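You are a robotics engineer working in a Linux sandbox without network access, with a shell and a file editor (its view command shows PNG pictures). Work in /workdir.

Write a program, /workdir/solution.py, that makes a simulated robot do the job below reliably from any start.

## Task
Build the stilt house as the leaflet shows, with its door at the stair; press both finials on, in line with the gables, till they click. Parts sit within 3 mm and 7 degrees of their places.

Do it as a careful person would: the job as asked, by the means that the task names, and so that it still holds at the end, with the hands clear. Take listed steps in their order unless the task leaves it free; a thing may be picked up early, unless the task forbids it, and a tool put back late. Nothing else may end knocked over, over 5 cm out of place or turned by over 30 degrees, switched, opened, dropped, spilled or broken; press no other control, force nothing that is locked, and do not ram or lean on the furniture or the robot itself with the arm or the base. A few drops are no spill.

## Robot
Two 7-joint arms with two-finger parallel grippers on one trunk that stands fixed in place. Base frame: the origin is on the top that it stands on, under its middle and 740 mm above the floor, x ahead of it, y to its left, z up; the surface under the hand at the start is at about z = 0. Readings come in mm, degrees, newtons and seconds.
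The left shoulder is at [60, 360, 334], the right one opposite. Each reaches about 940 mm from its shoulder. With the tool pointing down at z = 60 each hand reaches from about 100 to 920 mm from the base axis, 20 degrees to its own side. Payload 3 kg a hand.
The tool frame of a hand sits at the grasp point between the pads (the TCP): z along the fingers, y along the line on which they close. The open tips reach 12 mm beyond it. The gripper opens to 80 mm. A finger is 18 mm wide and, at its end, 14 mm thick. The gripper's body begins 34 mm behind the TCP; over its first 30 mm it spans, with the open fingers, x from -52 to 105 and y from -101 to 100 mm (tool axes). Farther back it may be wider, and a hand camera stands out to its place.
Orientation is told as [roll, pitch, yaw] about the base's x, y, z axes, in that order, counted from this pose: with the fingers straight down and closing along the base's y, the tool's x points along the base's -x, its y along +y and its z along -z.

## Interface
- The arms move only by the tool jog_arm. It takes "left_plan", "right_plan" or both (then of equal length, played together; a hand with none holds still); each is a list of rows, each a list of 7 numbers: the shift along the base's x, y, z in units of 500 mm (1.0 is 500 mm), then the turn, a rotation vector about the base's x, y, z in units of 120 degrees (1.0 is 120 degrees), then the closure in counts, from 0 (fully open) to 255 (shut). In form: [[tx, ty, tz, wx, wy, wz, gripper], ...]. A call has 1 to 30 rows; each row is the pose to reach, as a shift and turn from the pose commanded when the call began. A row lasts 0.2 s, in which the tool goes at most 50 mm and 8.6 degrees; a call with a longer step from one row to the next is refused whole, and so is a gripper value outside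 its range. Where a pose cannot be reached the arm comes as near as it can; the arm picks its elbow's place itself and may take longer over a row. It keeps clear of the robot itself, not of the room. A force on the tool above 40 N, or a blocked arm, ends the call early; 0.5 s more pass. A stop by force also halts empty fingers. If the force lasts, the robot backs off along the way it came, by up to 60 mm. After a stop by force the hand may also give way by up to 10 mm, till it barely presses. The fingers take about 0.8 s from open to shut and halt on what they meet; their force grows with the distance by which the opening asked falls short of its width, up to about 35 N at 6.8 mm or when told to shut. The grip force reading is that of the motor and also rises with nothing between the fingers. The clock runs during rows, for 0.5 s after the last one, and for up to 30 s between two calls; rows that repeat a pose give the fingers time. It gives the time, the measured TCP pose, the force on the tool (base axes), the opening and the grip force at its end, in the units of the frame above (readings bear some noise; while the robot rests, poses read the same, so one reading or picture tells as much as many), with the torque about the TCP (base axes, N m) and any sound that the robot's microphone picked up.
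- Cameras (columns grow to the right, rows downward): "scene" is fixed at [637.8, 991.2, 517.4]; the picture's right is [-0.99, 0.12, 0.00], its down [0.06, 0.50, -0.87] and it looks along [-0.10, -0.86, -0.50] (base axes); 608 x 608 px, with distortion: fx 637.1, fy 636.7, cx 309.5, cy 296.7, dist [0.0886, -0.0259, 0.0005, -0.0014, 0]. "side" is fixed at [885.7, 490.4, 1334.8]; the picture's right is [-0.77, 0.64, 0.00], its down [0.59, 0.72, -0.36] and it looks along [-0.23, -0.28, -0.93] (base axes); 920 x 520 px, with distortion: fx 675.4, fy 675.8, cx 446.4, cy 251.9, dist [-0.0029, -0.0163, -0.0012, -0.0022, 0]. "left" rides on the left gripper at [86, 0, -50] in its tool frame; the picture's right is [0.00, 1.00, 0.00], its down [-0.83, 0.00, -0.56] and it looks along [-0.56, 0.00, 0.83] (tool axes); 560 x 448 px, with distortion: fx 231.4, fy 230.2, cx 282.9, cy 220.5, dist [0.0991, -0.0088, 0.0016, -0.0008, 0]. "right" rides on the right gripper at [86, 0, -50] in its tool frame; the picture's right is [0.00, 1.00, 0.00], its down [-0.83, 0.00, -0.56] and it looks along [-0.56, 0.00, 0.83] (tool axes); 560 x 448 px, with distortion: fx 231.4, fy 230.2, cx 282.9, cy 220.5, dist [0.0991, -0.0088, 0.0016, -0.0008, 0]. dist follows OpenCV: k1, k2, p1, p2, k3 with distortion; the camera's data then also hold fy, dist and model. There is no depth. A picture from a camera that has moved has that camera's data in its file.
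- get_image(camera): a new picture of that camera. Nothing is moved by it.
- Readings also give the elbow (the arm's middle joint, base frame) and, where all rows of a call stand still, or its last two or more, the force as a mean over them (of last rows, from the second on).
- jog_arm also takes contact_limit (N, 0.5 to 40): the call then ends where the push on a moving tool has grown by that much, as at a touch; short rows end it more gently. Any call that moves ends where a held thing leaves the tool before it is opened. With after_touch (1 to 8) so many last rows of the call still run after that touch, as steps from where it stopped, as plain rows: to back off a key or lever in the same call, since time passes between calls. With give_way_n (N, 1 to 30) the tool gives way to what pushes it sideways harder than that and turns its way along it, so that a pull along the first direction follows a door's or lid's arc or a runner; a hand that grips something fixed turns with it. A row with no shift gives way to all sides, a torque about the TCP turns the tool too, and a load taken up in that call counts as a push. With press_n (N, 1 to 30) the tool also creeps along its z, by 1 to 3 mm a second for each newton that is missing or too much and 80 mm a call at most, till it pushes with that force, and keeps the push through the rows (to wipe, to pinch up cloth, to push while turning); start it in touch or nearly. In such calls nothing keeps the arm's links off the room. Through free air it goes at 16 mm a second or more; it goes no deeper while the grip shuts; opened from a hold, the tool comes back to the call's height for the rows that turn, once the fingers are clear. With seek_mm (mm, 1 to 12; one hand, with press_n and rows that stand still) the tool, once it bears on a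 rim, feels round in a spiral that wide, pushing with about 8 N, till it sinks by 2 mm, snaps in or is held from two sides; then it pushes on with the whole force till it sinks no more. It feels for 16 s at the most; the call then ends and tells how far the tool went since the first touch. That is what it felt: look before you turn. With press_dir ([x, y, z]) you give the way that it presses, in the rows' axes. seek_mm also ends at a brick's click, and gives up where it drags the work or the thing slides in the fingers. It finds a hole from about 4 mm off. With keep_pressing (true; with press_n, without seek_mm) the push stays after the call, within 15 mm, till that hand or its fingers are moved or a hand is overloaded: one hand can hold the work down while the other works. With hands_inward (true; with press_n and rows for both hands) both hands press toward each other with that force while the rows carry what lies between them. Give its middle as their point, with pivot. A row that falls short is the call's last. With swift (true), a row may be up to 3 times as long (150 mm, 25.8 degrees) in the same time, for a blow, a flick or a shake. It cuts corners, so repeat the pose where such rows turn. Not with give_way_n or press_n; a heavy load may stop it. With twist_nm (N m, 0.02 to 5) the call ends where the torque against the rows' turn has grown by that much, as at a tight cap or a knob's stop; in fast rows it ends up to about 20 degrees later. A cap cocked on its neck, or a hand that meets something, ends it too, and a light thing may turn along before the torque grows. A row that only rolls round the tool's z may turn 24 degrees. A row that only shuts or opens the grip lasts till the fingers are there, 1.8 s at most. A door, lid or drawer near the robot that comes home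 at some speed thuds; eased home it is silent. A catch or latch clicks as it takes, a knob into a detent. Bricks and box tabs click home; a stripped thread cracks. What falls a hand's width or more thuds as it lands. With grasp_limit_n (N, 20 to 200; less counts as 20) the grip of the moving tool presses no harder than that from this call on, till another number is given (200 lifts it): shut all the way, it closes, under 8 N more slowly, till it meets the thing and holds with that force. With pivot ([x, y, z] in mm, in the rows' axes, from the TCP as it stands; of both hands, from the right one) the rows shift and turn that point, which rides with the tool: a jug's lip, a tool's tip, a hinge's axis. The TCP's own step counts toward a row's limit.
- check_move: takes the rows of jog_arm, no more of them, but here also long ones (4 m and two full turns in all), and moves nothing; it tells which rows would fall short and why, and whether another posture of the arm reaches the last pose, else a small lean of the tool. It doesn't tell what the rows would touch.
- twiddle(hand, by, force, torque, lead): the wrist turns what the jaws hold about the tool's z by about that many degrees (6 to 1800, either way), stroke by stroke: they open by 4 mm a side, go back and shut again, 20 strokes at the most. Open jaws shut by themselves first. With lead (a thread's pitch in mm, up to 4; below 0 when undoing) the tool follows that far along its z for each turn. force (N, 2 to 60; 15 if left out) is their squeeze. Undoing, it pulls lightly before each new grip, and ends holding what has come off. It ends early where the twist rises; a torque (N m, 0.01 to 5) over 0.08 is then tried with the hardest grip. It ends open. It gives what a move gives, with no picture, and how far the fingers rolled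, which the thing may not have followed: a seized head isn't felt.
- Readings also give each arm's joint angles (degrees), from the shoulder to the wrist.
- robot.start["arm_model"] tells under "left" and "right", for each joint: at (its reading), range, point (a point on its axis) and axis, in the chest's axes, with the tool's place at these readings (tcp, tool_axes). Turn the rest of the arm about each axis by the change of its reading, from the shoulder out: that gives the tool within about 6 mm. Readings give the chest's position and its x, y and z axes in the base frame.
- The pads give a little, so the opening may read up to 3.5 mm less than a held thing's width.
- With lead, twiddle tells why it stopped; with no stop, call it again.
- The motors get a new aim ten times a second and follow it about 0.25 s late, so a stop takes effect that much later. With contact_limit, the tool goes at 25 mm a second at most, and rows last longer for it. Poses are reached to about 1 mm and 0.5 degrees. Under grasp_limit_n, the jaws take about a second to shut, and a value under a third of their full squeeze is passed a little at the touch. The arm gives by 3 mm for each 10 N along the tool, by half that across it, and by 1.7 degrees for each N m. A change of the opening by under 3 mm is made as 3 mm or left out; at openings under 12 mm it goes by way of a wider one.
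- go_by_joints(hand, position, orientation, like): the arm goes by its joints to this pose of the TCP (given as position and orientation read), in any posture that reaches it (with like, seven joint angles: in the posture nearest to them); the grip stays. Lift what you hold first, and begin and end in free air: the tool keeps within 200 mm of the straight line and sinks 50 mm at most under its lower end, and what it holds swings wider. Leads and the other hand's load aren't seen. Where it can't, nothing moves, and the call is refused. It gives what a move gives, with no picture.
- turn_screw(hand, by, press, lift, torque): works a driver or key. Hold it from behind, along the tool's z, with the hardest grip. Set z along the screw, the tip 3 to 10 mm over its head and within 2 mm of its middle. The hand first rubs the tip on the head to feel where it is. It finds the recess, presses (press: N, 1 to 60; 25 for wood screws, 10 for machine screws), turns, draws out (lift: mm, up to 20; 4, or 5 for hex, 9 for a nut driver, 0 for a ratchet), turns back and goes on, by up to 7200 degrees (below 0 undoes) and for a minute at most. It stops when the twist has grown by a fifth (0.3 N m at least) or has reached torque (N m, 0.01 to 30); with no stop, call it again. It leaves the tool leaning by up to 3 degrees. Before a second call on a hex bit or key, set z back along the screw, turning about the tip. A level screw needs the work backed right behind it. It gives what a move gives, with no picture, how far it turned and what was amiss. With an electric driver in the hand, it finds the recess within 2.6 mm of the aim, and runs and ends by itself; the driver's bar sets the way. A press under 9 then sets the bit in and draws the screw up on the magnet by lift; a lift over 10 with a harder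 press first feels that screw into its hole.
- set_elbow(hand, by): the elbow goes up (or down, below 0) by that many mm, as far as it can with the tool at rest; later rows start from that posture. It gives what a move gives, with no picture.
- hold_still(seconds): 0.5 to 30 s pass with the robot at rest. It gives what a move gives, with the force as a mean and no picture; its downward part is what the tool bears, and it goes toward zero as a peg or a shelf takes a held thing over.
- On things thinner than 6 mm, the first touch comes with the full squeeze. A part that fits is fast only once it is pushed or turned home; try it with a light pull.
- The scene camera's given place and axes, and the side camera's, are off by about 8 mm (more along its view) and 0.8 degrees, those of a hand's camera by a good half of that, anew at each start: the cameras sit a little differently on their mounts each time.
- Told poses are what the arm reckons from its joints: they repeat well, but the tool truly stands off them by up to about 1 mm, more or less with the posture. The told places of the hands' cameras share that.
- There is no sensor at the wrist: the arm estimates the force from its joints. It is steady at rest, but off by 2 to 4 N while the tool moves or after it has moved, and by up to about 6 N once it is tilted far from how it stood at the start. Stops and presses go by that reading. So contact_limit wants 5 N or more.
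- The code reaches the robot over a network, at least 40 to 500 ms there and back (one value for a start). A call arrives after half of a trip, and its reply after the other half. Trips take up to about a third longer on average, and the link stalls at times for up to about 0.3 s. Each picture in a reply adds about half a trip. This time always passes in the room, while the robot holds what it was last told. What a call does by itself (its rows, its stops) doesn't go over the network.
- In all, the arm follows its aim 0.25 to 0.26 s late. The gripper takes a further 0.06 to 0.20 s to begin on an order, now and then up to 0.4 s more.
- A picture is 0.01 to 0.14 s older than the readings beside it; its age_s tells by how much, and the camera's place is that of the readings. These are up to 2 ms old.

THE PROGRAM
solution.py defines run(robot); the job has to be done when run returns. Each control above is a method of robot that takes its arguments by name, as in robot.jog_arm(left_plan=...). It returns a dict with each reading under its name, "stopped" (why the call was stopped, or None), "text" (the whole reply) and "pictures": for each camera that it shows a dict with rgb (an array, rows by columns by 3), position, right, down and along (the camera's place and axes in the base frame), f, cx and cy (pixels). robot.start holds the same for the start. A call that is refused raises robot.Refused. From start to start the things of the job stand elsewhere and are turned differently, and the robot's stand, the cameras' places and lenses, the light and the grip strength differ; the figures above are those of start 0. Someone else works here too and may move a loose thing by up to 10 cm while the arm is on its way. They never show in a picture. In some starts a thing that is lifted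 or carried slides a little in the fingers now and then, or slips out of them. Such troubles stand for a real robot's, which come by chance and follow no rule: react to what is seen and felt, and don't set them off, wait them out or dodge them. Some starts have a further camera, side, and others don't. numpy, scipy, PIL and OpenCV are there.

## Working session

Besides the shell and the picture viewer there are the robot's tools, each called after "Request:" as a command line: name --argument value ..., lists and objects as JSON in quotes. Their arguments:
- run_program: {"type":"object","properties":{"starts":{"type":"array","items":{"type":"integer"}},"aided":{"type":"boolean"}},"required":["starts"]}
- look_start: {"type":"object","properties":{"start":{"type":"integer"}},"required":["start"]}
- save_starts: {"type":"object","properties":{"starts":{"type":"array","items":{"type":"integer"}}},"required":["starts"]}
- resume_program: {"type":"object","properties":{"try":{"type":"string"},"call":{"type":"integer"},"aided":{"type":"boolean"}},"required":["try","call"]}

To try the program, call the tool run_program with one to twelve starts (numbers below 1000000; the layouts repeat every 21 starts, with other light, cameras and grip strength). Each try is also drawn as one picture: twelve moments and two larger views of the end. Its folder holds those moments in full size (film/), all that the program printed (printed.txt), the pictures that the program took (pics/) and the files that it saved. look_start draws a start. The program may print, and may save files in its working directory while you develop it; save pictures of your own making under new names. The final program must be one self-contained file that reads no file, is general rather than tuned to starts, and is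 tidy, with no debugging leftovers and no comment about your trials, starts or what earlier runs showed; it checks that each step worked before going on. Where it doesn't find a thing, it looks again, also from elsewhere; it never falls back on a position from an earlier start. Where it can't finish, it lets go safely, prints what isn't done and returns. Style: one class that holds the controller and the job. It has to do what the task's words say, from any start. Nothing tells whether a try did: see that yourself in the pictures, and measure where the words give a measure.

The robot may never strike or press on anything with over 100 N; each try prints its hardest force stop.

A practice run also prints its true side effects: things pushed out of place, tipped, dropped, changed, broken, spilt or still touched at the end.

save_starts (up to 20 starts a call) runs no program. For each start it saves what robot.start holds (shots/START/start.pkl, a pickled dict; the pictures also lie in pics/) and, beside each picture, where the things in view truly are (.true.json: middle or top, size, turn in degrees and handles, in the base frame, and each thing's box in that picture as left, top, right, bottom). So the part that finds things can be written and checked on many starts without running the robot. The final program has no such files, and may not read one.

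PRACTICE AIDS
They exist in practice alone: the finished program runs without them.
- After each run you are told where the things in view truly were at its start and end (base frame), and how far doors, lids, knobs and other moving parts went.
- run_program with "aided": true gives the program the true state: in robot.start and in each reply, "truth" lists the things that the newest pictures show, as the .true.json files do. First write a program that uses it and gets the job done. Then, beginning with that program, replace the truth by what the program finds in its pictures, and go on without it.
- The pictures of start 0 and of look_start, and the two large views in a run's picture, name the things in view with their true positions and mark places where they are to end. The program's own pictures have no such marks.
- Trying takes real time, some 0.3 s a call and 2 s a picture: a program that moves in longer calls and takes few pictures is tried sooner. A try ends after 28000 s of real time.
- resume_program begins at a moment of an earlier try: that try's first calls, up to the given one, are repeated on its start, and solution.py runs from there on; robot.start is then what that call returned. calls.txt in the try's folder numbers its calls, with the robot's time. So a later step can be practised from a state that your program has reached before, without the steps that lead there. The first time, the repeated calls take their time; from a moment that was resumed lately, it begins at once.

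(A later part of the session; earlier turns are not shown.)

```bash
cd /workdir/dev; cat > /tmp/e3.py <<'E'
from ed import *
sub('p91','''        off = (seen[:3, 3] - (0, 0, 2 * loose)) * (0.4 if seat.kind == "roof" else 1, 1, 1)
''','''        off = (seen[:3, 3] - (0, 0, 2 * loose)) * (0.4 if seat.kind in ("roof", "finial") else 1, 1, 1)
''')
sub('p91','''"""Whether a part sits in a seat. A loose finial may be turned anyhow, and the roof may slide."""''','''"""Whether a part sits in a seat. A loose finial may be turned anyhow, and slide with the roof."""''')
sub('p91','''            arm.vain.append(arm.tool)
            return
        for thing in [seat.base]''','''            arm.vain.append(arm.tool)
            raise RuntimeError("the finial does not turn in line")
        for thing in [seat.base]''')
sub('p91','''        if seat.clicked:
            finial.pose = self.home(seat) @ plan.twin
''','''        finial.pose = self.home(seat) @ plan.twin
''')
E
PYTHONPATH=. python /tmp/e3.py
cat > /tmp/m1.py <<'E'
RESUME='043_start199/cp_392 041_start178/cp_452 032_start136/cp_394 035_start157/cp_415'
def MAIN(s):
    s.things += s.missing; s.missing = []; s.seats = s.make_seats(); s.seats[12].clicked = True
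    for _ in range(3):
        if not s.occupant(s.seats[13]): s.work_on(s.seats[13])
E
./build.sh dev /tmp/m1.py; echo ok
```

```text
ok
```

Request:
resume_program --try "043_start199" --call 392

```text
start 199: the program ran to its end; ended at 795 s after 42 calls; force stops 0; side effects: none; picture: runs/049_start199/film.png
truly, at the start (base frame, mm): garden board middle [504.0, 81.0, 9.0], turned -6.0 degrees; stilt middle [542.0, -245.0, 42.0], turned 90.0 degrees; stilt middle [494.0, -245.0, 42.0], turned 90.0 degrees; stilt middle [446.0, -245.0, 42.0], turned 90.0 degrees; stilt middle [398.0, -245.0, 42.0], turned 90.0 degrees; house floor middle [618.0, 364.0, 18.0], turned -66.0 degrees; window wall middle [508.0, -110.0, 37.0], turned 90.0 degrees; door wall middle [563.0, -110.0, 37.0], turned 90.0 degrees; gable middle [453.0, -110.0, 58.0], turned 90.0 degrees; gable middle [398.0, -110.0, 58.0], turned 90.0 degrees; tiled stair middle [514.0, 526.0, 29.0], turned -100.0 degrees; model jar middle [304.0, 561.0, 17.0], turned 26.0 degrees; house roof middle [436.0, 314.0, 45.0], turned 90.0 degrees; crossed finial middle [250.0, 318.0, 8.0], turned 12.0 degrees; crossed finial middle [339.0, 406.0, 8.0], turned 176.0 degrees; leaflet middle [230.0, 62.0, 133.0], turned 94.0 degrees
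truly, at the end (base frame, mm): garden board middle [505.0, 82.0, 9.0], turned -6.0 degrees; stilt middle [466.0, 131.0, 42.0], turned 84.0 degrees; stilt middle [553.0, 121.0, 42.0], turned 84.0 degrees; stilt middle [461.0, 89.0, 42.0], turned -6.0 degrees; stilt middle [549.0, 80.0, 42.0], turned 174.0 degrees; house floor middle [507.0, 105.0, 84.0], turned -6.0 degrees; window wall middle [510.0, 140.0, 95.0], turned 174.0 degrees; gable middle [447.0, 111.0, 116.0], turned 84.0 degrees; gable middle [566.0, 99.0, 116.0], turned 84.0 degrees; tiled stair middle [499.0, 30.0, 42.0], turned -6.0 degrees; model jar middle [545.0, 15.0, 30.0], turned -176.0 degrees; house roof middle [508.0, 105.0, 151.0], turned 174.0 degrees; crossed finial middle [564.0, 100.0, 207.0], turned -6.0 degrees; crossed finial middle [451.0, 111.0, 205.0], turned 174.0 degrees; leaflet middle [230.0, 62.0, 133.0], turned 94.0 degrees
END clock 795 cpu 6 real 65 calls 42
MISHAPS [] OPEN ['finial']
```

Request:
resume_program --try "035_start157" --call 415

```text
start 157: the program ran to its end; ended at 893 s after 38 calls; force stops 0; side effects: none; picture: runs/050_start157/film.png
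truly, at the start (base frame, mm): garden board middle [504.0, 81.0, 9.0], turned -6.0 degrees; stilt middle [542.0, -245.0, 42.0], turned 90.0 degrees; stilt middle [494.0, -245.0, 42.0], turned 90.0 degrees; stilt middle [446.0, -245.0, 42.0], turned 90.0 degrees; stilt middle [398.0, -245.0, 42.0], turned 90.0 degrees; house floor middle [618.0, 364.0, 18.0], turned -66.0 degrees; window wall middle [508.0, -110.0, 37.0], turned 90.0 degrees; door wall middle [563.0, -110.0, 37.0], turned 90.0 degrees; gable middle [453.0, -110.0, 58.0], turned 90.0 degrees; gable middle [398.0, -110.0, 58.0], turned 90.0 degrees; tiled stair middle [514.0, 527.0, 29.0], turned -100.0 degrees; model jar middle [303.0, 562.0, 17.0], turned 26.0 degrees; house roof middle [436.0, 314.0, 45.0], turned 90.0 degrees; crossed finial middle [250.0, 318.0, 8.0], turned 12.0 degrees; crossed finial middle [338.0, 406.0, 8.0], turned 176.0 degrees; leaflet middle [230.0, 62.0, 133.0], turned 94.0 degrees
truly, at the end (base frame, mm): garden board middle [504.0, 82.0, 9.0], turned -6.0 degrees; stilt middle [465.0, 130.0, 42.0], turned -96.0 degrees; stilt middle [552.0, 121.0, 41.0], turned -96.0 degrees; stilt middle [460.0, 89.0, 42.0], turned 174.0 degrees; stilt middle [548.0, 79.0, 42.0], turned 174.0 degrees; house floor middle [506.0, 105.0, 84.0], turned -6.0 degrees; window wall middle [510.0, 140.0, 95.0], turned 174.0 degrees; gable middle [447.0, 111.0, 116.0], turned 84.0 degrees; gable middle [565.0, 99.0, 116.0], turned 84.0 degrees; tiled stair middle [498.0, 29.0, 42.0], turned -6.0 degrees; model jar middle [544.0, 15.0, 30.0], turned 160.0 degrees; house roof middle [507.0, 105.0, 151.0], turned 174.0 degrees; crossed finial middle [564.0, 99.0, 207.0], turned -6.0 degrees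; crossed finial middle [450.0, 111.0, 205.0], turned 174.0 degrees; leaflet middle [230.0, 62.0, 133.0], turned 94.0 degrees
Trying again: the finial is not where it was.
END clock 892 cpu 17 real 74 calls 38
MISHAPS [('finial', 1)] OPEN ['finial']
```

```bash
cd /workdir/runs; for d in 049* 050*; do echo "## $d"; cut -c1-150 $d/log.txt | head -24; done; cp /tmp/final_045.py ../solution.py
```

```text
## 049_start199
== finial 13 @call 3 t=730
 plan left c318 w19.927800709301273 lean 50/50 open 40/36
 [8] confirm m0.82 [-0.2 -0.3  0. ] [-0.  -0.   0.1]
 [15] load m0.75/0.73 s1 [-0.7 -0.8  0.8] [ 0.1 -1.3  0.5] base None vis [109]
   [17] jog_arm stopped=stopped in row 9 (left hand): the force on the tool changed by as much as was asked; the commanded pose now lies on the row's 
 lower 2.4 F [2.2 1.  0.4] off [0.3 0.1 2.4]
 put down [525.2 428.6   8. ]
 plan left c92 w16 lean 40/50 open 36/32
 [24] confirm m0.82 [ 0.4 -0.4  0.2] [-0.  -0.   0.5]
 [33] load m0.66/0.77 s1 [-0.8  1.1  0.2] [-0.1 -0.1 -0.1] base [ 0.3 -0.   0.1] [ 0.1 -0.   0. ] vis [163, 96]
 [36] load m0.62/0.73 s1 [ 0.4 -0.  -0.5] [0.1 0.2 0.1] base [-0. -0.  0.] [-0.  -0.1 -0. ] vis [164, 85]
 lower -0.8 F [2.7 1.8 0.3] off [ 0.6  0.1 -0.8]
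  roof slip [ 0. -0. -0.]
 [42] seat m0.54 [-0.4  0.5  1.8] [ 1.1 -2.1 -1.2]
END clock 795 cpu 6 real 65 calls 42
MISHAPS [] OPEN ['finial']
## 050_start157
== finial 13 @call 3 t=817
 plan left c322 w19.927800709301273 lean 50/50 open 40/36
 [8] MISS finial by lose m0.00 at [251.2 317.9   7.7] 
Trying again: the finial is not where it was.
   find level=True 0.75 (array([308., 338.,   8.]), [0.98, 0.18, 0.0])
  [12] best place finial m0.75 views 1 [308.4 337.5   7.7] [0.98, 0.18, 0.0]
  [15] best place finial m0.75 views 1 [308.4 337.5   7.8] [0.98, 0.17, 0.0]
  check
== finial 13 @call 15 t=855
 plan left c91 w16 lean 40/50 open 36/32
 [19] confirm m0.86 [-0.8  1.   0. ] [ 0.  -0.   0.2]
 [29] load m0.67/0.76 s2 [-0.6  0.3  0.4] [ 0.7  0.2 -0.1] base [ 0.4 -0.   0.1] [ 0.1 -0.1  0. ] vis [162, 96]
 [32] load m0.61/0.75 s0 [ 0.4  0.  -0. ] [0.3 0.2 0.4] base [ 0. -0. -0.] [ 0. -0. -0.] vis [162, 87]
 lower -1.3 F [-0.3  1.3  0.5] off [ 0.3 -0.1 -1.3]
  roof slip [ 0.2 -0.   0. ]
 [38] seat m0.44 [ 1.  -0.   2.2] [ 0.6 -1.1 -0.3]
END clock 892 cpu 17 real 74 calls 38
MISHAPS [('finial', 1)] OPEN ['finial']
```

```bash
cd /workdir/dev; ./build.sh dev /tmp/m1.py; echo ok
```

```text
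ok
```

Request:
resume_program --try "041_start178" --call 452

```text
start 178: the program ran to its end; ended at 977 s after 42 calls; force stops 0; side effects: none; picture: runs/051_start178/film.png
truly, at the start (base frame, mm): garden board middle [504.0, 81.0, 9.0], turned -6.0 degrees; stilt middle [542.0, -245.0, 42.0], turned 90.0 degrees; stilt middle [494.0, -245.0, 42.0], turned 90.0 degrees; stilt middle [446.0, -245.0, 42.0], turned 90.0 degrees; stilt middle [398.0, -245.0, 42.0], turned 90.0 degrees; house floor middle [618.0, 364.0, 18.0], turned -66.0 degrees; window wall middle [508.0, -110.0, 37.0], turned 90.0 degrees; door wall middle [563.0, -110.0, 37.0], turned 90.0 degrees; gable middle [453.0, -110.0, 58.0], turned 90.0 degrees; gable middle [398.0, -110.0, 58.0], turned 90.0 degrees; tiled stair middle [514.0, 526.0, 29.0], turned -100.0 degrees; model jar middle [304.0, 561.0, 17.0], turned 26.0 degrees; house roof middle [436.0, 314.0, 45.0], turned 90.0 degrees; crossed finial middle [250.0, 318.0, 8.0], turned 12.0 degrees; crossed finial middle [339.0, 406.0, 8.0], turned 176.0 degrees; leaflet middle [230.0, 62.0, 133.0], turned 94.0 degrees
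truly, at the end (base frame, mm): garden board middle [504.0, 81.0, 9.0], turned -6.0 degrees; stilt middle [464.0, 129.0, 41.0], turned 84.0 degrees; stilt middle [552.0, 120.0, 42.0], turned 84.0 degrees; stilt middle [460.0, 87.0, 42.0], turned -6.0 degrees; stilt middle [548.0, 78.0, 42.0], turned 174.0 degrees; house floor middle [506.0, 104.0, 84.0], turned -6.0 degrees; window wall middle [509.0, 139.0, 95.0], turned 175.0 degrees; door wall middle [502.0, 69.0, 95.0], turned -5.0 degrees; gable middle [446.0, 110.0, 116.0], turned 85.0 degrees; gable middle [565.0, 98.0, 116.0], turned 84.0 degrees; tiled stair middle [498.0, 27.0, 42.0], turned -6.0 degrees; model jar middle [543.0, 14.0, 30.0], turned -177.0 degrees; house roof middle [505.0, 104.0, 151.0], turned 174.0 degrees; crossed finial middle [562.0, 98.0, 207.0], turned -6.0 degrees; crossed finial middle [448.0, 109.0, 205.0], turned 174.0 degrees; leaflet middle [230.0, 62.0, 133.0], turned 94.0 degrees
END clock 977 cpu 7 real 62 calls 42
MISHAPS [] OPEN ['finial']
```

Request:
resume_program --try "032_start136" --call 394

```text
start 136: the program ran to its end; ended at 766 s after 42 calls; force stops 0; side effects: none; picture: runs/052_start136/film.png
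truly, at the start (base frame, mm): garden board middle [504.0, 81.0, 9.0], turned -6.0 degrees; stilt middle [542.0, -245.0, 42.0], turned 90.0 degrees; stilt middle [494.0, -245.0, 42.0], turned 90.0 degrees; stilt middle [446.0, -245.0, 42.0], turned 90.0 degrees; stilt middle [398.0, -245.0, 42.0], turned 90.0 degrees; house floor middle [618.0, 364.0, 18.0], turned -66.0 degrees; window wall middle [508.0, -110.0, 37.0], turned 90.0 degrees; door wall middle [563.0, -110.0, 37.0], turned 90.0 degrees; gable middle [453.0, -110.0, 58.0], turned 90.0 degrees; gable middle [398.0, -110.0, 58.0], turned 90.0 degrees; tiled stair middle [514.0, 527.0, 29.0], turned -100.0 degrees; model jar middle [303.0, 562.0, 17.0], turned 26.0 degrees; house roof middle [436.0, 314.0, 45.0], turned 90.0 degrees; crossed finial middle [250.0, 318.0, 8.0], turned 12.0 degrees; crossed finial middle [338.0, 406.0, 8.0], turned 176.0 degrees; leaflet middle [230.0, 62.0, 133.0], turned 94.0 degrees
truly, at the end (base frame, mm): garden board middle [504.0, 81.0, 9.0], turned -6.0 degrees; stilt middle [465.0, 129.0, 42.0], turned 84.0 degrees; stilt middle [552.0, 120.0, 42.0], turned -96.0 degrees; stilt middle [460.0, 87.0, 42.0], turned -6.0 degrees; stilt middle [548.0, 78.0, 42.0], turned 174.0 degrees; house floor middle [507.0, 103.0, 84.0], turned -6.0 degrees; window wall middle [510.0, 139.0, 95.0], turned 174.0 degrees; door wall middle [503.0, 68.0, 95.0], turned -6.0 degrees; gable middle [447.0, 109.0, 116.0], turned 84.0 degrees; gable middle [566.0, 97.0, 116.0], turned 84.0 degrees; tiled stair middle [498.0, 28.0, 42.0], turned -6.0 degrees; model jar middle [544.0, 15.0, 30.0], turned -163.0 degrees; house roof middle [507.0, 103.0, 151.0], turned 174.0 degrees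; crossed finial middle [564.0, 97.0, 207.0], turned -5.0 degrees; crossed finial middle [450.0, 109.0, 205.0], turned 174.0 degrees; leaflet middle [230.0, 62.0, 133.0], turned 94.0 degrees
END clock 766 cpu 7 real 62 calls 42
MISHAPS [] OPEN ['finial']
```

```bash
cd /workdir/runs; for d in 051* 052*; do echo "## $d"; grep "plan\|load m\|Trying\|confirm" $d/log.txt | cut -c1-110 | head -7; done; cp /tmp/final_045.py ../solution.py; cd ../dev; timeout 560 ./ff.sh > /tmp/ff.out; wc -l < /tmp/ff.out; grep -c "FAIL\|Traceback\|Not done" /tmp/ff.out
```

```text
## 051_start178
 plan left c318 w19.927800709301273 lean 50/50 open 40/36
 [8] confirm m0.79 [-0.1  0.4  0. ] [-0.  -0.   0.1]
 [15] load m0.78/0.77 s1 [-0.6 -0.   0.2] [-0.2 -1.8  0.3] base None vis [112]
 plan left c92 w16 lean 40/50 open 36/32
 [24] confirm m0.85 [-0.5 -0.6  0. ] [-0.  -0.   0.7]
 [33] load m0.71/0.79 s1 [ 0.2  0.3 -0.2] [-0.2 -0.3 -0.2] base [-0.3 -0.1  0.1] [0.  0.  0.1] vis [164, 87]
 [36] load m0.67/0.76 s0 [-0.1 -0.2 -0.2] [ 0.  -0.1 -0.1] base [-0. -0.  0.] [-0.  0.  0.] vis [164, 81]
## 052_start136
 plan left c317 w19.927800709301273 lean 50/50 open 40/36
 [8] confirm m0.83 [ 0.9 -0.6  0. ] [-0.   0.   0.1]
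 [15] load m0.77/0.69 s1 [-0.6  0.3  0.4] [ 0.2 -1.7  0.8] base None vis [112]
 plan left c92 w16 lean 40/50 open 36/32
 [24] confirm m0.84 [-1.1 -0.3  0.1] [-0.  -0.   0.9]
 [33] load m0.71/0.75 s1 [-0.7 -0.1  0.6] [-0.1 -0.4  0. ] base [ 0.3 -0.1  0. ] [-0.   0.1 -0. ] vis [152, 89
 [36] load m0.63/0.72 s1 [-0.   0.  -0.3] [-0.1  0.  -0. ] base [-0.  -0.1  0. ] [-0. -0.  0.] vis [153, 82]
21
0
```

```bash
cd /workdir; dev/build.sh final; awk 'length>110' solution.py | wc -l; grep -c "dev harness\|/workdir" solution.py; cp solution.py /tmp/final_053.py; rm -rf /tmp/src_053; cp -r src /tmp/src_053; diff /tmp/final_045.py solution.py | grep -c '^[<>]'
```

```text
0
0
20
```

Request:
run_program --starts '[232,233,234,235,236,237,238,239,240,241,242,243]' --aided false

```text
start 232: the program ran to its end; ended at 1376 s after 624 calls; force stops 0; side effects: none; picture: runs/053_start232/film.png
truly, at the start (base frame, mm): garden board middle [519.0, 75.0, 9.0], turned -91.0 degrees; stilt middle [592.0, -245.0, 42.0], turned 90.0 degrees; stilt middle [544.0, -245.0, 42.0], turned 90.0 degrees; stilt middle [496.0, -245.0, 42.0], turned 90.0 degrees; stilt middle [448.0, -245.0, 42.0], turned 90.0 degrees; house floor middle [644.0, 275.0, 18.0], turned -1.0 degrees; window wall middle [558.0, -110.0, 37.0], turned 90.0 degrees; door wall middle [613.0, -110.0, 37.0], turned 90.0 degrees; gable middle [503.0, -110.0, 58.0], turned 90.0 degrees; gable middle [448.0, -110.0, 58.0], turned 90.0 degrees; tiled stair middle [446.0, 569.0, 29.0], turned 52.0 degrees; model jar middle [324.0, 386.0, 17.0], turned -50.0 degrees; house roof middle [464.0, 355.0, 45.0], turned 79.0 degrees; crossed finial middle [638.0, 508.0, 8.0], turned 103.0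 degrees; crossed finial middle [324.0, 461.0, 8.0], turned -37.0 degrees; leaflet middle [236.0, -10.0, 133.0], turned 104.0 degrees
truly, at the end (base frame, mm): garden board middle [519.0, 75.0, 9.0], turned -91.0 degrees; stilt middle [520.0, 31.0, 42.0], turned -91.0 degrees; stilt middle [563.0, 118.0, 41.0], turned 89.0 degrees; stilt middle [562.0, 30.0, 42.0], turned 89.0 degrees; stilt middle [521.0, 119.0, 42.0], turned 89.0 degrees; house floor middle [542.0, 75.0, 84.0], turned -91.0 degrees; window wall middle [578.0, 74.0, 95.0], turned 89.0 degrees; door wall middle [507.0, 76.0, 95.0], turned 89.0 degrees; gable middle [543.0, 134.0, 116.0], turned 179.0 degrees; gable middle [541.0, 16.0, 116.0], turned -1.0 degrees; tiled stair middle [465.0, 76.0, 42.0], turned -91.0 degrees; model jar middle [456.0, 29.0, 30.0], turned 153.0 degrees; house roof middle [542.0, 76.0, 151.0], turned -91.0 degrees; crossed finial middle [543.0, 133.0, 205.0], turned 89.0 degrees; crossed finial middle [529.0, 144.0, 24.0], turned -99.0 degrees
Trying again: the stilt has left the fingers.
Trying again: the jar has left the fingers.
Trying again: the jar has left the fingers.
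Trying again: the jar has left the fingers.
Trying again: the finial has left the fingers.
Trying again: the finial cannot be gripped.
Trying again: the finial cannot be gripped.
Trying again: the finial cannot be gripped.
Trying again: the finial cannot be gripped.
Not done, since the finial cannot be gripped. Not in place: finial.

start 233: the program ran to its end; ended at 802 s after 418 calls; force stops 0; side effects: none; picture: runs/053_start233/film.png
truly, at the start (base frame, mm): garden board middle [596.0, 84.0, 9.0], turned -177.0 degrees; stilt middle [592.0, -245.0, 42.0], turned 90.0 degrees; stilt middle [544.0, -245.0, 42.0], turned 90.0 degrees; stilt middle [496.0, -245.0, 42.0], turned 90.0 degrees; stilt middle [448.0, -245.0, 42.0], turned 90.0 degrees; house floor middle [454.0, 576.0, 18.0], turned -166.0 degrees; window wall middle [558.0, -110.0, 37.0], turned 90.0 degrees; door wall middle [613.0, -110.0, 37.0], turned 90.0 degrees; gable middle [503.0, -110.0, 58.0], turned 90.0 degrees; gable middle [448.0, -110.0, 58.0], turned 90.0 degrees; tiled stair middle [680.0, 506.0, 29.0], turned -171.0 degrees; model jar middle [328.0, 324.0, 17.0], turned -153.0 degrees; house roof middle [488.0, 315.0, 45.0], turned -12.0 degrees; crossed finial middle [683.0, 262.0, 8.0], turned 32.0 degrees; crossed finial middle [658.0, 414.0, 8.0], turned -72.0 degrees; leaflet middle [213.0, 33.0, 133.0], turned 94.0 degrees
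truly, at the end (base frame, mm): garden board middle [596.0, 84.0, 9.0], turned -177.0 degrees; stilt middle [642.0, 42.0, 42.0], turned 93.0 degrees; stilt middle [554.0, 38.0, 41.0], turned 92.0 degrees; stilt middle [640.0, 84.0, 42.0], turned -177.0 degrees; stilt middle [552.0, 80.0, 42.0], turned -178.0 degrees; house floor middle [597.0, 61.0, 84.0], turned -177.0 degrees; window wall middle [598.0, 25.0, 95.0], turned 3.0 degrees; door wall middle [595.0, 96.0, 95.0], turned 3.0 degrees; gable middle [657.0, 64.0, 116.0], turned 92.0 degrees; gable middle [538.0, 58.0, 116.0], turned 93.0 degrees; tiled stair middle [593.0, 137.0, 42.0], turned -177.0 degrees; model jar middle [545.0, 144.0, 30.0], turned -140.0 degrees; house roof middle [596.0, 61.0, 151.0], turned 3.0 degrees; crossed finial middle [653.0, 63.0, 205.0], turned 3.0 degrees; crossed finial middle [539.0, 58.0, 205.0], turned -178.0 degrees

start 234: the program ran to its end; ended at 807 s after 437 calls; force stops 0; side effects: none; picture: runs/053_start234/film.png
truly, at the start (base frame, mm): garden board middle [603.0, 128.0, 9.0], turned 84.0 degrees; stilt middle [592.0, -195.0, 42.0], turned 90.0 degrees; stilt middle [544.0, -195.0, 42.0], turned 90.0 degrees; stilt middle [496.0, -195.0, 42.0], turned 90.0 degrees; stilt middle [448.0, -195.0, 42.0], turned 90.0 degrees; house floor middle [551.0, 334.0, 18.0], turned -14.0 degrees; window wall middle [558.0, -60.0, 37.0], turned 90.0 degrees; door wall middle [613.0, -60.0, 37.0], turned 90.0 degrees; gable middle [503.0, -60.0, 58.0], turned 90.0 degrees; gable middle [448.0, -60.0, 58.0], turned 90.0 degrees; tiled stair middle [382.0, 311.0, 29.0], turned 20.0 degrees; model jar middle [481.0, 495.0, 17.0],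 turned -77.0 degrees; house roof middle [630.0, 564.0, 45.0], turned -63.0 degrees; crossed finial middle [366.0, 497.0, 8.0], turned -11.0 degrees; crossed finial middle [382.0, 195.0, 8.0], turned -4.0 degrees
truly, at the end (base frame, mm): garden board middle [603.0, 128.0, 9.0], turned 84.0 degrees; stilt middle [555.0, 89.0, 42.0], turned 83.0 degrees; stilt middle [564.0, 177.0, 41.0], turned 83.0 degrees; stilt middle [597.0, 85.0, 42.0], turned -96.0 degrees; stilt middle [606.0, 172.0, 42.0], turned -96.0 degrees; house floor middle [580.0, 131.0, 84.0], turned -96.0 degrees; window wall middle [545.0, 134.0, 95.0], turned 84.0 degrees; door wall middle [616.0, 126.0, 95.0], turned 84.0 degrees; gable middle [574.0, 71.0, 116.0], turned 174.0 degrees; gable middle [587.0, 190.0, 116.0], turned 174.0 degrees; tiled stair middle [657.0, 123.0, 42.0], turned 83.0 degrees; model jar middle [671.0, 169.0, 30.0], turned 133.0 degrees; house roof middle [581.0, 130.0, 151.0], turned -96.0 degrees; crossed finial middle [587.0, 186.0, 205.0], turned 84.0 degrees; crossed finial middle [574.0, 73.0, 205.0], turned -97.0 degrees

start 235: the program ran to its end; ended at 930 s after 421 calls; force stops 0; side effects: none; picture: runs/053_start235/film.png
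truly, at the start (base frame, mm): garden board middle [577.0, 110.0, 9.0], turned -11.0 degrees; stilt middle [592.0, -245.0, 42.0], turned 90.0 degrees; stilt middle [544.0, -245.0, 42.0], turned 90.0 degrees; stilt middle [496.0, -245.0, 42.0], turned 90.0 degrees; stilt middle [448.0, -245.0, 42.0], turned 90.0 degrees; house floor middle [611.0, 331.0, 18.0], turned 85.0 degrees; window wall middle [558.0, -110.0, 37.0], turned 90.0 degrees; door wall middle [613.0, -110.0, 37.0], turned 90.0 degrees; gable middle [503.0, -110.0, 58.0], turned 90.0 degrees; gable middle [448.0, -110.0, 58.0], turned 90.0 degrees; tiled stair middle [572.0, 469.0, 29.0], turned -18.0 degrees; model jar middle [709.0, 332.0, 17.0], turned -131.0 degrees; house roof middle [410.0, 343.0, 45.0], turned 175.0 degrees; crossed finial middle [701.0, 388.0, 8.0], turned 153.0 degrees; crossed finial middle [513.0, 588.0, 8.0], turned -95.0 degrees
truly, at the end (base frame, mm): garden board middle [578.0, 111.0, 9.0], turned -11.0 degrees; stilt middle [543.0, 163.0, 42.0], turned 79.0 degrees; stilt middle [629.0, 146.0, 41.0], turned 79.0 degrees; stilt middle [535.0, 121.0, 42.0], turned 169.0 degrees; stilt middle [622.0, 105.0, 42.0], turned 169.0 degrees; house floor middle [583.0, 134.0, 84.0], turned -10.0 degrees; window wall middle [589.0, 168.0, 95.0], turned 170.0 degrees; door wall middle [576.0, 98.0, 95.0], turned 170.0 degrees; gable middle [524.0, 145.0, 116.0], turned -100.0 degrees; gable middle [641.0, 123.0, 116.0], turned -100.0 degrees; tiled stair middle [569.0, 58.0, 42.0], turned -11.0 degrees; model jar middle [613.0, 42.0, 30.0], turned -168.0 degrees; house roof middle [584.0, 134.0, 151.0], turned 170.0 degrees; crossed finial middle [528.0, 144.0, 205.0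], turned 170.0 degrees; crossed finial middle [640.0, 123.0, 205.0], turned -11.0 degrees

start 236: the program ran to its end; ended at 740 s after 415 calls; force stops 0; side effects: none; picture: runs/053_start236/film.png
truly, at the start (base frame, mm): garden board middle [531.0, 60.0, 9.0], turned 90.0 degrees; stilt middle [592.0, -245.0, 42.0], turned 90.0 degrees; stilt middle [544.0, -245.0, 42.0], turned 90.0 degrees; stilt middle [496.0, -245.0, 42.0], turned 90.0 degrees; stilt middle [448.0, -245.0, 42.0], turned 90.0 degrees; house floor middle [653.0, 346.0, 18.0], turned 79.0 degrees; window wall middle [558.0, -110.0, 37.0], turned 90.0 degrees; door wall middle [613.0, -110.0, 37.0], turned 90.0 degrees; gable middle [503.0, -110.0, 58.0], turned 90.0 degrees; gable middle [448.0, -110.0, 58.0], turned 90.0 degrees; tiled stair middle [500.0, 511.0, 29.0], turned -151.0 degrees; model jar middle [711.0, 218.0, 17.0], turned -113.0 degrees; house roof middle [455.0, 342.0, 45.0], turned -44.0 degrees; crossed finial middle [325.0, 384.0, 8.0], turned 99.0 degrees; crossed finial middle [631.0, 493.0, 8.0], turned -87.0 degrees; leaflet middle [198.0, 64.0, 133.0], turned 100.0 degrees
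truly, at the end (base frame, mm): garden board middle [531.0, 60.0, 9.0], turned 90.0 degrees; stilt middle [487.0, 16.0, 42.0], turned 91.0 degrees; stilt middle [487.0, 104.0, 42.0], turned 91.0 degrees; stilt middle [529.0, 16.0, 42.0], turned 91.0 degrees; stilt middle [529.0, 104.0, 42.0], turned -90.0 degrees; house floor middle [509.0, 60.0, 84.0], turned -90.0 degrees; window wall middle [473.0, 60.0, 95.0], turned 90.0 degrees; door wall middle [544.0, 60.0, 95.0], turned 90.0 degrees; gable middle [509.0, 0.0, 116.0], turned 0.0 degrees; gable middle [509.0, 120.0, 116.0], turned 0.0 degrees; tiled stair middle [584.0, 60.0, 42.0], turned 90.0 degrees; model jar middle [592.0, 108.0, 30.0], turned 73.0 degrees; house roof middle [509.0, 59.0, 151.0], turned -90.0 degrees; crossed finial middle [509.0, 116.0, 205.0], turned 90.0 degrees; crossed finial middle [509.0, 2.0, 205.0], turned -90.0 degrees

start 237: the program ran to its end; ended at 805 s after 417 calls; force stops 0; side effects: none; picture: runs/053_start237/film.png
truly, at the start (base frame, mm): garden board middle [585.0, 80.0, 9.0], turned -169.0 degrees; stilt middle [592.0, -245.0, 42.0], turned 90.0 degrees; stilt middle [544.0, -245.0, 42.0], turned 90.0 degrees; stilt middle [496.0, -245.0, 42.0], turned 90.0 degrees; stilt middle [448.0, -245.0, 42.0], turned 90.0 degrees; house floor middle [684.0, 516.0, 18.0], turned -82.0 degrees; window wall middle [558.0, -110.0, 37.0], turned 90.0 degrees; door wall middle [613.0, -110.0, 37.0], turned 90.0 degrees; gable middle [503.0, -110.0, 58.0], turned 90.0 degrees; gable middle [448.0, -110.0, 58.0], turned 90.0 degrees; tiled stair middle [527.0, 481.0, 29.0], turned -158.0 degrees; model jar middle [514.0, 418.0, 17.0],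 turned 89.0 degrees; house roof middle [464.0, 290.0, 45.0], turned -177.0 degrees; crossed finial middle [422.0, 17.0, 8.0], turned -169.0 degrees; crossed finial middle [611.0, 390.0, 8.0], turned -107.0 degrees
truly, at the end (base frame, mm): garden board middle [587.0, 80.0, 9.0], turned -169.0 degrees; stilt middle [639.0, 45.0, 41.0], turned 102.0 degrees; stilt middle [552.0, 28.0, 42.0], turned -80.0 degrees; stilt middle [630.0, 87.0, 42.0], turned -169.0 degrees; stilt middle [543.0, 70.0, 41.0], turned -169.0 degrees; house floor middle [591.0, 58.0, 84.0], turned 11.0 degrees; window wall middle [598.0, 23.0, 95.0], turned 11.0 degrees; door wall middle [584.0, 92.0, 95.0], turned 11.0 degrees; gable middle [649.0, 69.0, 116.0], turned 101.0 degrees; gable middle [533.0, 46.0, 116.0], turned 101.0 degrees; tiled stair middle [576.0, 132.0, 42.0], turned -169.0 degrees; model jar middle [529.0, 132.0, 30.0], turned 28.0 degrees; house roof middle [591.0, 58.0, 151.0], turned -169.0 degrees; crossed finial middle [535.0, 46.0, 205.0], turned -168.0 degrees; crossed finial middle [647.0, 69.0, 205.0], turned -168.0 degrees

start 238: the program ran to its end; ended at 961 s after 436 calls; force stops 0; side effects: none; picture: runs/053_start238/film.png
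truly, at the start (base frame, mm): garden board middle [494.0, 95.0, 9.0], turned 63.0 degrees; stilt middle [592.0, -245.0, 42.0], turned 90.0 degrees; stilt middle [544.0, -245.0, 42.0], turned 90.0 degrees; stilt middle [496.0, -245.0, 42.0], turned 90.0 degrees; stilt middle [448.0, -245.0, 42.0], turned 90.0 degrees; house floor middle [645.0, 379.0, 18.0], turned -86.0 degrees; window wall middle [558.0, -110.0, 37.0], turned 90.0 degrees; door wall middle [613.0, -110.0, 37.0], turned 90.0 degrees; gable middle [503.0, -110.0, 58.0], turned 90.0 degrees; gable middle [448.0, -110.0, 58.0], turned 90.0 degrees; tiled stair middle [634.0, 512.0, 29.0], turned -115.0 degrees; model jar middle [667.0, 185.0, 17.0], turned -29.0 degrees; house roof middle [489.0, 322.0, 45.0], turned 92.0 degrees; crossed finial middle [511.0, 567.0, 8.0], turned -172.0 degrees; crossed finial middle [525.0, 476.0, 8.0], turned -149.0 degrees; leaflet middle [205.0, 83.0, 133.0], turned 91.0 degrees
truly, at the end (base frame, mm): garden board middle [496.0, 95.0, 9.0], turned 63.0 degrees; stilt middle [436.0, 76.0, 42.0], turned -118.0 degrees; stilt middle [477.0, 154.0, 41.0], turned 62.0 degrees; stilt middle [474.0, 56.0, 41.0], turned -118.0 degrees; stilt middle [514.0, 135.0, 42.0], turned -118.0 degrees; house floor middle [475.0, 105.0, 84.0], turned 62.0 degrees; window wall middle [444.0, 122.0, 95.0], turned 62.0 degrees; door wall middle [507.0, 89.0, 95.0], turned 62.0 degrees; gable middle [448.0, 52.0, 116.0], turned -28.0 degrees; gable middle [503.0, 158.0, 116.0], turned 152.0 degrees; tiled stair middle [543.0, 70.0, 42.0], turned 62.0 degrees; model jar middle [572.0, 107.0, 30.0], turned 176.0 degrees; house roof middle [475.0, 104.0, 151.0], turned -117.0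 degrees; crossed finial middle [501.0, 155.0, 205.0], turned 63.0 degrees; crossed finial middle [449.0, 54.0, 205.0], turned -118.0 degrees

start 239: the program ran to its end; ended at 963 s after 508 calls; force stops 0; side effects: none; picture: runs/053_start239/film.png
truly, at the start (base frame, mm): garden board middle [581.0, 100.0, 9.0], turned -127.0 degrees; stilt middle [592.0, -245.0, 42.0], turned 90.0 degrees; stilt middle [544.0, -245.0, 42.0], turned 90.0 degrees; stilt middle [496.0, -245.0, 42.0], turned 90.0 degrees; stilt middle [448.0, -245.0, 42.0], turned 90.0 degrees; house floor middle [317.0, 461.0, 18.0], turned 9.0 degrees; window wall middle [558.0, -110.0, 37.0], turned 90.0 degrees; door wall middle [613.0, -110.0, 37.0], turned 90.0 degrees; gable middle [503.0, -110.0, 58.0], turned 90.0 degrees; gable middle [448.0, -110.0, 58.0], turned 90.0 degrees; tiled stair middle [514.0, 536.0, 29.0], turned -136.0 degrees; model jar middle [377.0, 144.0, 17.0], turned -135.0 degrees; house roof middle [445.0, 323.0, 45.0], turned -176.0 degrees; crossed finial middle [657.0, 489.0, 8.0], turned 13.0 degrees; crossed finial middle [279.0, 351.0, 8.0], turned 109.0 degrees; leaflet middle [200.0, 84.0, 133.0], turned 91.0 degrees
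truly, at the end (base frame, mm): garden board middle [582.0, 100.0, 9.0], turned -126.0 degrees; stilt middle [644.0, 109.0, 41.0], turned 54.0 degrees; stilt middle [558.0, 63.0, 41.0], turned 144.0 degrees; stilt middle [591.0, 38.0, 42.0], turned -126.0 degrees; stilt middle [610.0, 134.0, 42.0], turned 54.0 degrees; house floor middle [601.0, 86.0, 84.0], turned 54.0 degrees; window wall middle [630.0, 65.0, 95.0], turned 54.0 degrees; door wall middle [573.0, 107.0, 95.0], turned 54.0 degrees; gable middle [637.0, 134.0, 116.0], turned 144.0 degrees; gable middle [566.0, 38.0, 116.0], turned -36.0 degrees; tiled stair middle [539.0, 132.0, 42.0], turned -126.0 degrees; model jar middle [504.0, 98.0, 30.0], turned -7.0 degrees; house roof middle [601.0, 86.0, 151.0], turned -126.0 degrees; crossed finial middle [635.0, 132.0, 205.0], turned 54.0 degrees; crossed finial middle [567.0, 40.0, 205.0], turned -126.0 degrees
Trying again: the stilt has left the fingers.
Trying again: the jar is not where it was.
Trying again: the left hand finds no way.

start 240: the program ran to its end; ended at 1362 s after 596 calls; force stops 0; side effects: none; picture: runs/053_start240/film.png
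truly, at the start (base frame, mm): garden board middle [598.0, 88.0, 9.0], turned 96.0 degrees; stilt middle [592.0, -245.0, 42.0], turned 90.0 degrees; stilt middle [544.0, -245.0, 42.0], turned 90.0 degrees; stilt middle [496.0, -245.0, 42.0], turned 90.0 degrees; stilt middle [448.0, -245.0, 42.0], turned 90.0 degrees; house floor middle [610.0, 314.0, 18.0], turned 100.0 degrees; window wall middle [558.0, -110.0, 37.0], turned 90.0 degrees; door wall middle [613.0, -110.0, 37.0], turned 90.0 degrees; gable middle [503.0, -110.0, 58.0], turned 90.0 degrees; gable middle [448.0, -110.0, 58.0], turned 90.0 degrees; tiled stair middle [636.0, 434.0, 29.0], turned -66.0 degrees; model jar middle [432.0, 256.0, 17.0], turned -46.0 degrees; house roof middle [401.0, 414.0, 45.0], turned 176.0 degrees; crossed finial middle [558.0, 496.0, 8.0], turned -91.0 degrees; crossed finial middle [519.0, 399.0, 8.0], turned 92.0 degrees; leaflet middle [220.0, 77.0, 133.0], turned 77.0 degrees
truly, at the end (base frame, mm): garden board middle [601.0, 89.0, 9.0], turned 97.0 degrees; stilt middle [562.0, 40.0, 41.0], turned 97.0 degrees; stilt middle [552.0, 128.0, 42.0], turned -83.0 degrees; stilt middle [604.0, 45.0, 42.0], turned 96.0 degrees; stilt middle [594.0, 133.0, 42.0], turned -83.0 degrees; house floor middle [577.0, 87.0, 84.0], turned 97.0 degrees; window wall middle [542.0, 83.0, 95.0], turned 97.0 degrees; door wall middle [613.0, 90.0, 95.0], turned -83.0 degrees; gable middle [585.0, 27.0, 116.0], turned 7.0 degrees; gable middle [570.0, 146.0, 116.0], turned -173.0 degrees; tiled stair middle [654.0, 95.0, 42.0], turned 97.0 degrees; model jar middle [657.0, 143.0, 30.0], turned -60.0 degrees; house roof middle [577.0, 87.0, 151.0], turned 97.0 degrees; crossed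 finial middle [571.0, 144.0, 205.0], turned 96.0 degrees; crossed finial middle [584.0, 31.0, 205.0], turned 97.0 degrees
Trying again: the door wall has left the fingers.
Trying again: the door wall had to be drawn out.
Trying again: the door wall has left the fingers.
Trying again: the door wall had to be drawn out.
Trying again: the roof has left the fingers.
Trying again: the finial has left the fingers.
Trying again: the finial is not where it was.

start 241: the program ran to its end; ended at 895 s after 479 calls; force stops 0; side effects: none; picture: runs/053_start241/film.png
truly, at the start (base frame, mm): garden board middle [504.0, 81.0, 9.0], turned -6.0 degrees; stilt middle [542.0, -245.0, 42.0], turned 90.0 degrees; stilt middle [494.0, -245.0, 42.0], turned 90.0 degrees; stilt middle [446.0, -245.0, 42.0], turned 90.0 degrees; stilt middle [398.0, -245.0, 42.0], turned 90.0 degrees; house floor middle [618.0, 364.0, 18.0], turned -66.0 degrees; window wall middle [508.0, -110.0, 37.0], turned 90.0 degrees; door wall middle [563.0, -110.0, 37.0], turned 90.0 degrees; gable middle [453.0, -110.0, 58.0], turned 90.0 degrees; gable middle [398.0, -110.0, 58.0], turned 90.0 degrees; tiled stair middle [514.0, 527.0, 29.0], turned -100.0 degrees; model jar middle [303.0, 562.0, 17.0], turned 26.0 degrees; house roof middle [436.0, 314.0, 45.0], turned 90.0 degrees; crossed finial middle [250.0, 318.0, 8.0], turned 12.0 degrees; crossed finial middle [338.0, 406.0, 8.0], turned 176.0 degrees
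truly, at the end (base frame, mm): garden board middle [505.0, 81.0, 9.0], turned -6.0 degrees; stilt middle [465.0, 129.0, 42.0], turned 84.0 degrees; stilt middle [553.0, 120.0, 41.0], turned 84.0 degrees; stilt middle [461.0, 88.0, 42.0], turned 174.0 degrees; stilt middle [548.0, 78.0, 42.0], turned 174.0 degrees; house floor middle [507.0, 104.0, 84.0], turned -6.0 degrees; window wall middle [511.0, 139.0, 95.0], turned 174.0 degrees; door wall middle [504.0, 68.0, 95.0], turned -6.0 degrees; gable middle [448.0, 109.0, 116.0], turned 84.0 degrees; gable middle [567.0, 97.0, 116.0], turned 84.0 degrees; tiled stair middle [499.0, 28.0, 42.0], turned -6.0 degrees; model jar middle [545.0, 14.0, 30.0], turned -172.0 degrees; house roof middle [509.0, 103.0, 151.0], turned 174.0 degrees; crossed finial middle [565.0, 97.0, 205.0], turned -6.0 degrees; crossed finial middle [452.0, 109.0, 205.0], turned 174.0 degrees

start 242: the program ran to its end; ended at 750 s after 351 calls; force stops 0; side effects: hut steps on the floor; picture: runs/053_start242/film.png
truly, at the start (base frame, mm): garden board middle [476.0, 79.0, 9.0], turned 4.0 degrees; stilt middle [592.0, -245.0, 42.0], turned 90.0 degrees; stilt middle [544.0, -245.0, 42.0], turned 90.0 degrees; stilt middle [496.0, -245.0, 42.0], turned 90.0 degrees; stilt middle [448.0, -245.0, 42.0], turned 90.0 degrees; house floor middle [665.0, 294.0, 18.0], turned 105.0 degrees; window wall middle [558.0, -110.0, 37.0], turned 90.0 degrees; door wall middle [613.0, -110.0, 37.0], turned 90.0 degrees; gable middle [503.0, -110.0, 58.0], turned 90.0 degrees; gable middle [448.0, -110.0, 58.0], turned 90.0 degrees; tiled stair middle [328.0, 483.0, 29.0], turned -100.0 degrees; model jar middle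 [527.0, 483.0, 17.0], turned 164.0 degrees; house roof middle [464.0, 322.0, 45.0], turned 118.0 degrees; crossed finial middle [613.0, 546.0, 8.0], turned 166.0 degrees; crossed finial middle [499.0, 558.0, 8.0], turned 85.0 degrees; leaflet middle [260.0, 173.0, 133.0], turned 91.0 degrees
truly, at the end (base frame, mm): garden board middle [477.0, 80.0, 9.0], turned 4.0 degrees; stilt middle [430.0, 121.0, 42.0], turned -86.0 degrees; stilt middle [518.0, 128.0, 42.0], turned 94.0 degrees; stilt middle [433.0, 79.0, 42.0], turned -176.0 degrees; stilt middle [521.0, 86.0, 42.0], turned -176.0 degrees; house floor middle [476.0, 104.0, 84.0], turned -176.0 degrees; window wall middle [473.0, 139.0, 95.0], turned -176.0 degrees; door wall middle [478.0, 68.0, 95.0], turned -176.0 degrees; gable middle [416.0, 99.0, 116.0], turned 94.0 degrees; gable middle [535.0, 108.0, 116.0], turned 94.0 degrees; tiled stair middle [1769.0, 16.0, -724.0], turned 74.0 degrees; model jar middle [529.0, 22.0, 30.0], turned -68.0 degrees; house roof middle [464.0, 322.0, 45.0], turned 118.0 degrees; crossed finial middle [613.0, 546.0, 8.0], turned 166.0 degrees; crossed finial middle [499.0, 558.0, 8.0], turned 85.0 degrees; leaflet middle [260.0, 173.0, 133.0], turned 91.0 degrees
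Trying again: the stair has left the fingers.
Not done, since the stair is not found again. Not in place: stair, roof, finial, finial.

start 243: the program ran to its end; ended at 888 s after 439 calls; force stops 0; side effects: none; picture: runs/053_start243/film.png
truly, at the start (base frame, mm): garden board middle [561.0, 109.0, 9.0], turned -83.0 degrees; stilt middle [592.0, -245.0, 42.0], turned 90.0 degrees; stilt middle [544.0, -245.0, 42.0], turned 90.0 degrees; stilt middle [496.0, -245.0, 42.0], turned 90.0 degrees; stilt middle [448.0, -245.0, 42.0], turned 90.0 degrees; house floor middle [649.0, 366.0, 18.0], turned -20.0 degrees; window wall middle [558.0, -110.0, 37.0], turned 90.0 degrees; door wall middle [613.0, -110.0, 37.0], turned 90.0 degrees; gable middle [503.0, -110.0, 58.0], turned 90.0 degrees; gable middle [448.0, -110.0, 58.0], turned 90.0 degrees; tiled stair middle [673.0, 577.0, 29.0], turned -141.0 degrees; model jar middle [547.0, 532.0, 17.0], turned -144.0 degrees; house roof middle [464.0, 315.0, 45.0], turned 89.0 degrees; crossed finial middle [260.0, 480.0, 8.0], turned -63.0 degrees; crossed finial middle [329.0, 377.0, 8.0], turned -157.0 degrees
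truly, at the end (base frame, mm): garden board middle [562.0, 110.0, 9.0], turned -82.0 degrees; stilt middle [600.0, 159.0, 41.0], turned 98.0 degrees; stilt middle [612.0, 72.0, 41.0], turned 98.0 degrees; stilt middle [558.0, 154.0, 42.0], turned 97.0 degrees; stilt middle [570.0, 66.0, 42.0], turned 98.0 degrees; house floor middle [586.0, 113.0, 84.0], turned -82.0 degrees; window wall middle [621.0, 118.0, 95.0], turned 98.0 degrees; door wall middle [550.0, 108.0, 95.0], turned 98.0 degrees; gable middle [578.0, 172.0, 116.0], turned -172.0 degrees; gable middle [594.0, 54.0, 116.0], turned 8.0 degrees; tiled stair middle [509.0, 102.0, 42.0], turned -82.0 degrees; model jar middle [507.0, 55.0, 30.0], turned -128.0 degrees; house roof middle [586.0, 114.0, 151.0], turned -82.0 degrees; crossed finial middle [578.0, 170.0, 205.0], turned 98.0 degrees; crossed finial middle [594.0, 57.0, 205.0], turned -83.0 degrees
```

```bash
cd /workdir; cmp solution.py /tmp/final_053.py && echo same; wc -l solution.py src/*; ls runs | tail -14; ls runs/053_start242 runs/053_start232; cat runs/053_start242/printed.txt | tail -30; echo ----; cat runs/053_start232/printed.txt | tail -30
```

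```text
same
  2632 solution.py
    81 src/p0_head.py
    74 src/p1_geometry.py
   252 src/p2_shapes.py
   125 src/p3_arm.py
    78 src/p4_motion.py
   247 src/p5_views.py
   230 src/p6_search.py
   236 src/p7_room.py
   464 src/p8_plan.py
   230 src/p90_stock.py
   363 src/p91_handle.py
   252 src/p92_job.py
  5264 total
051_start178
052_start136
053_start232
053_start233
053_start234
053_start235
053_start236
053_start237
053_start238
053_start239
053_start240
053_start241
053_start242
053_start243
runs/053_start232:
calls.txt
film
film.png
pics
printed.txt
solution.py

runs/053_start242:
calls.txt
film
film.png
pics
printed.txt
solution.py
Trying again: the stair has left the fingers.
Not done, since the stair is not found again. Not in place: stair, roof, finial, finial.
----
Trying again: the stilt has left the fingers.
Trying again: the jar has left the fingers.
Trying again: the jar has left the fingers.
Trying again: the jar has left the fingers.
Trying again: the finial has left the fingers.
Trying again: the finial cannot be gripped.
Trying again: the finial cannot be gripped.
Trying again: the finial cannot be gripped.
Trying again: the finial cannot be gripped.
Not done, since the finial cannot be gripped. Not in place: finial.
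```

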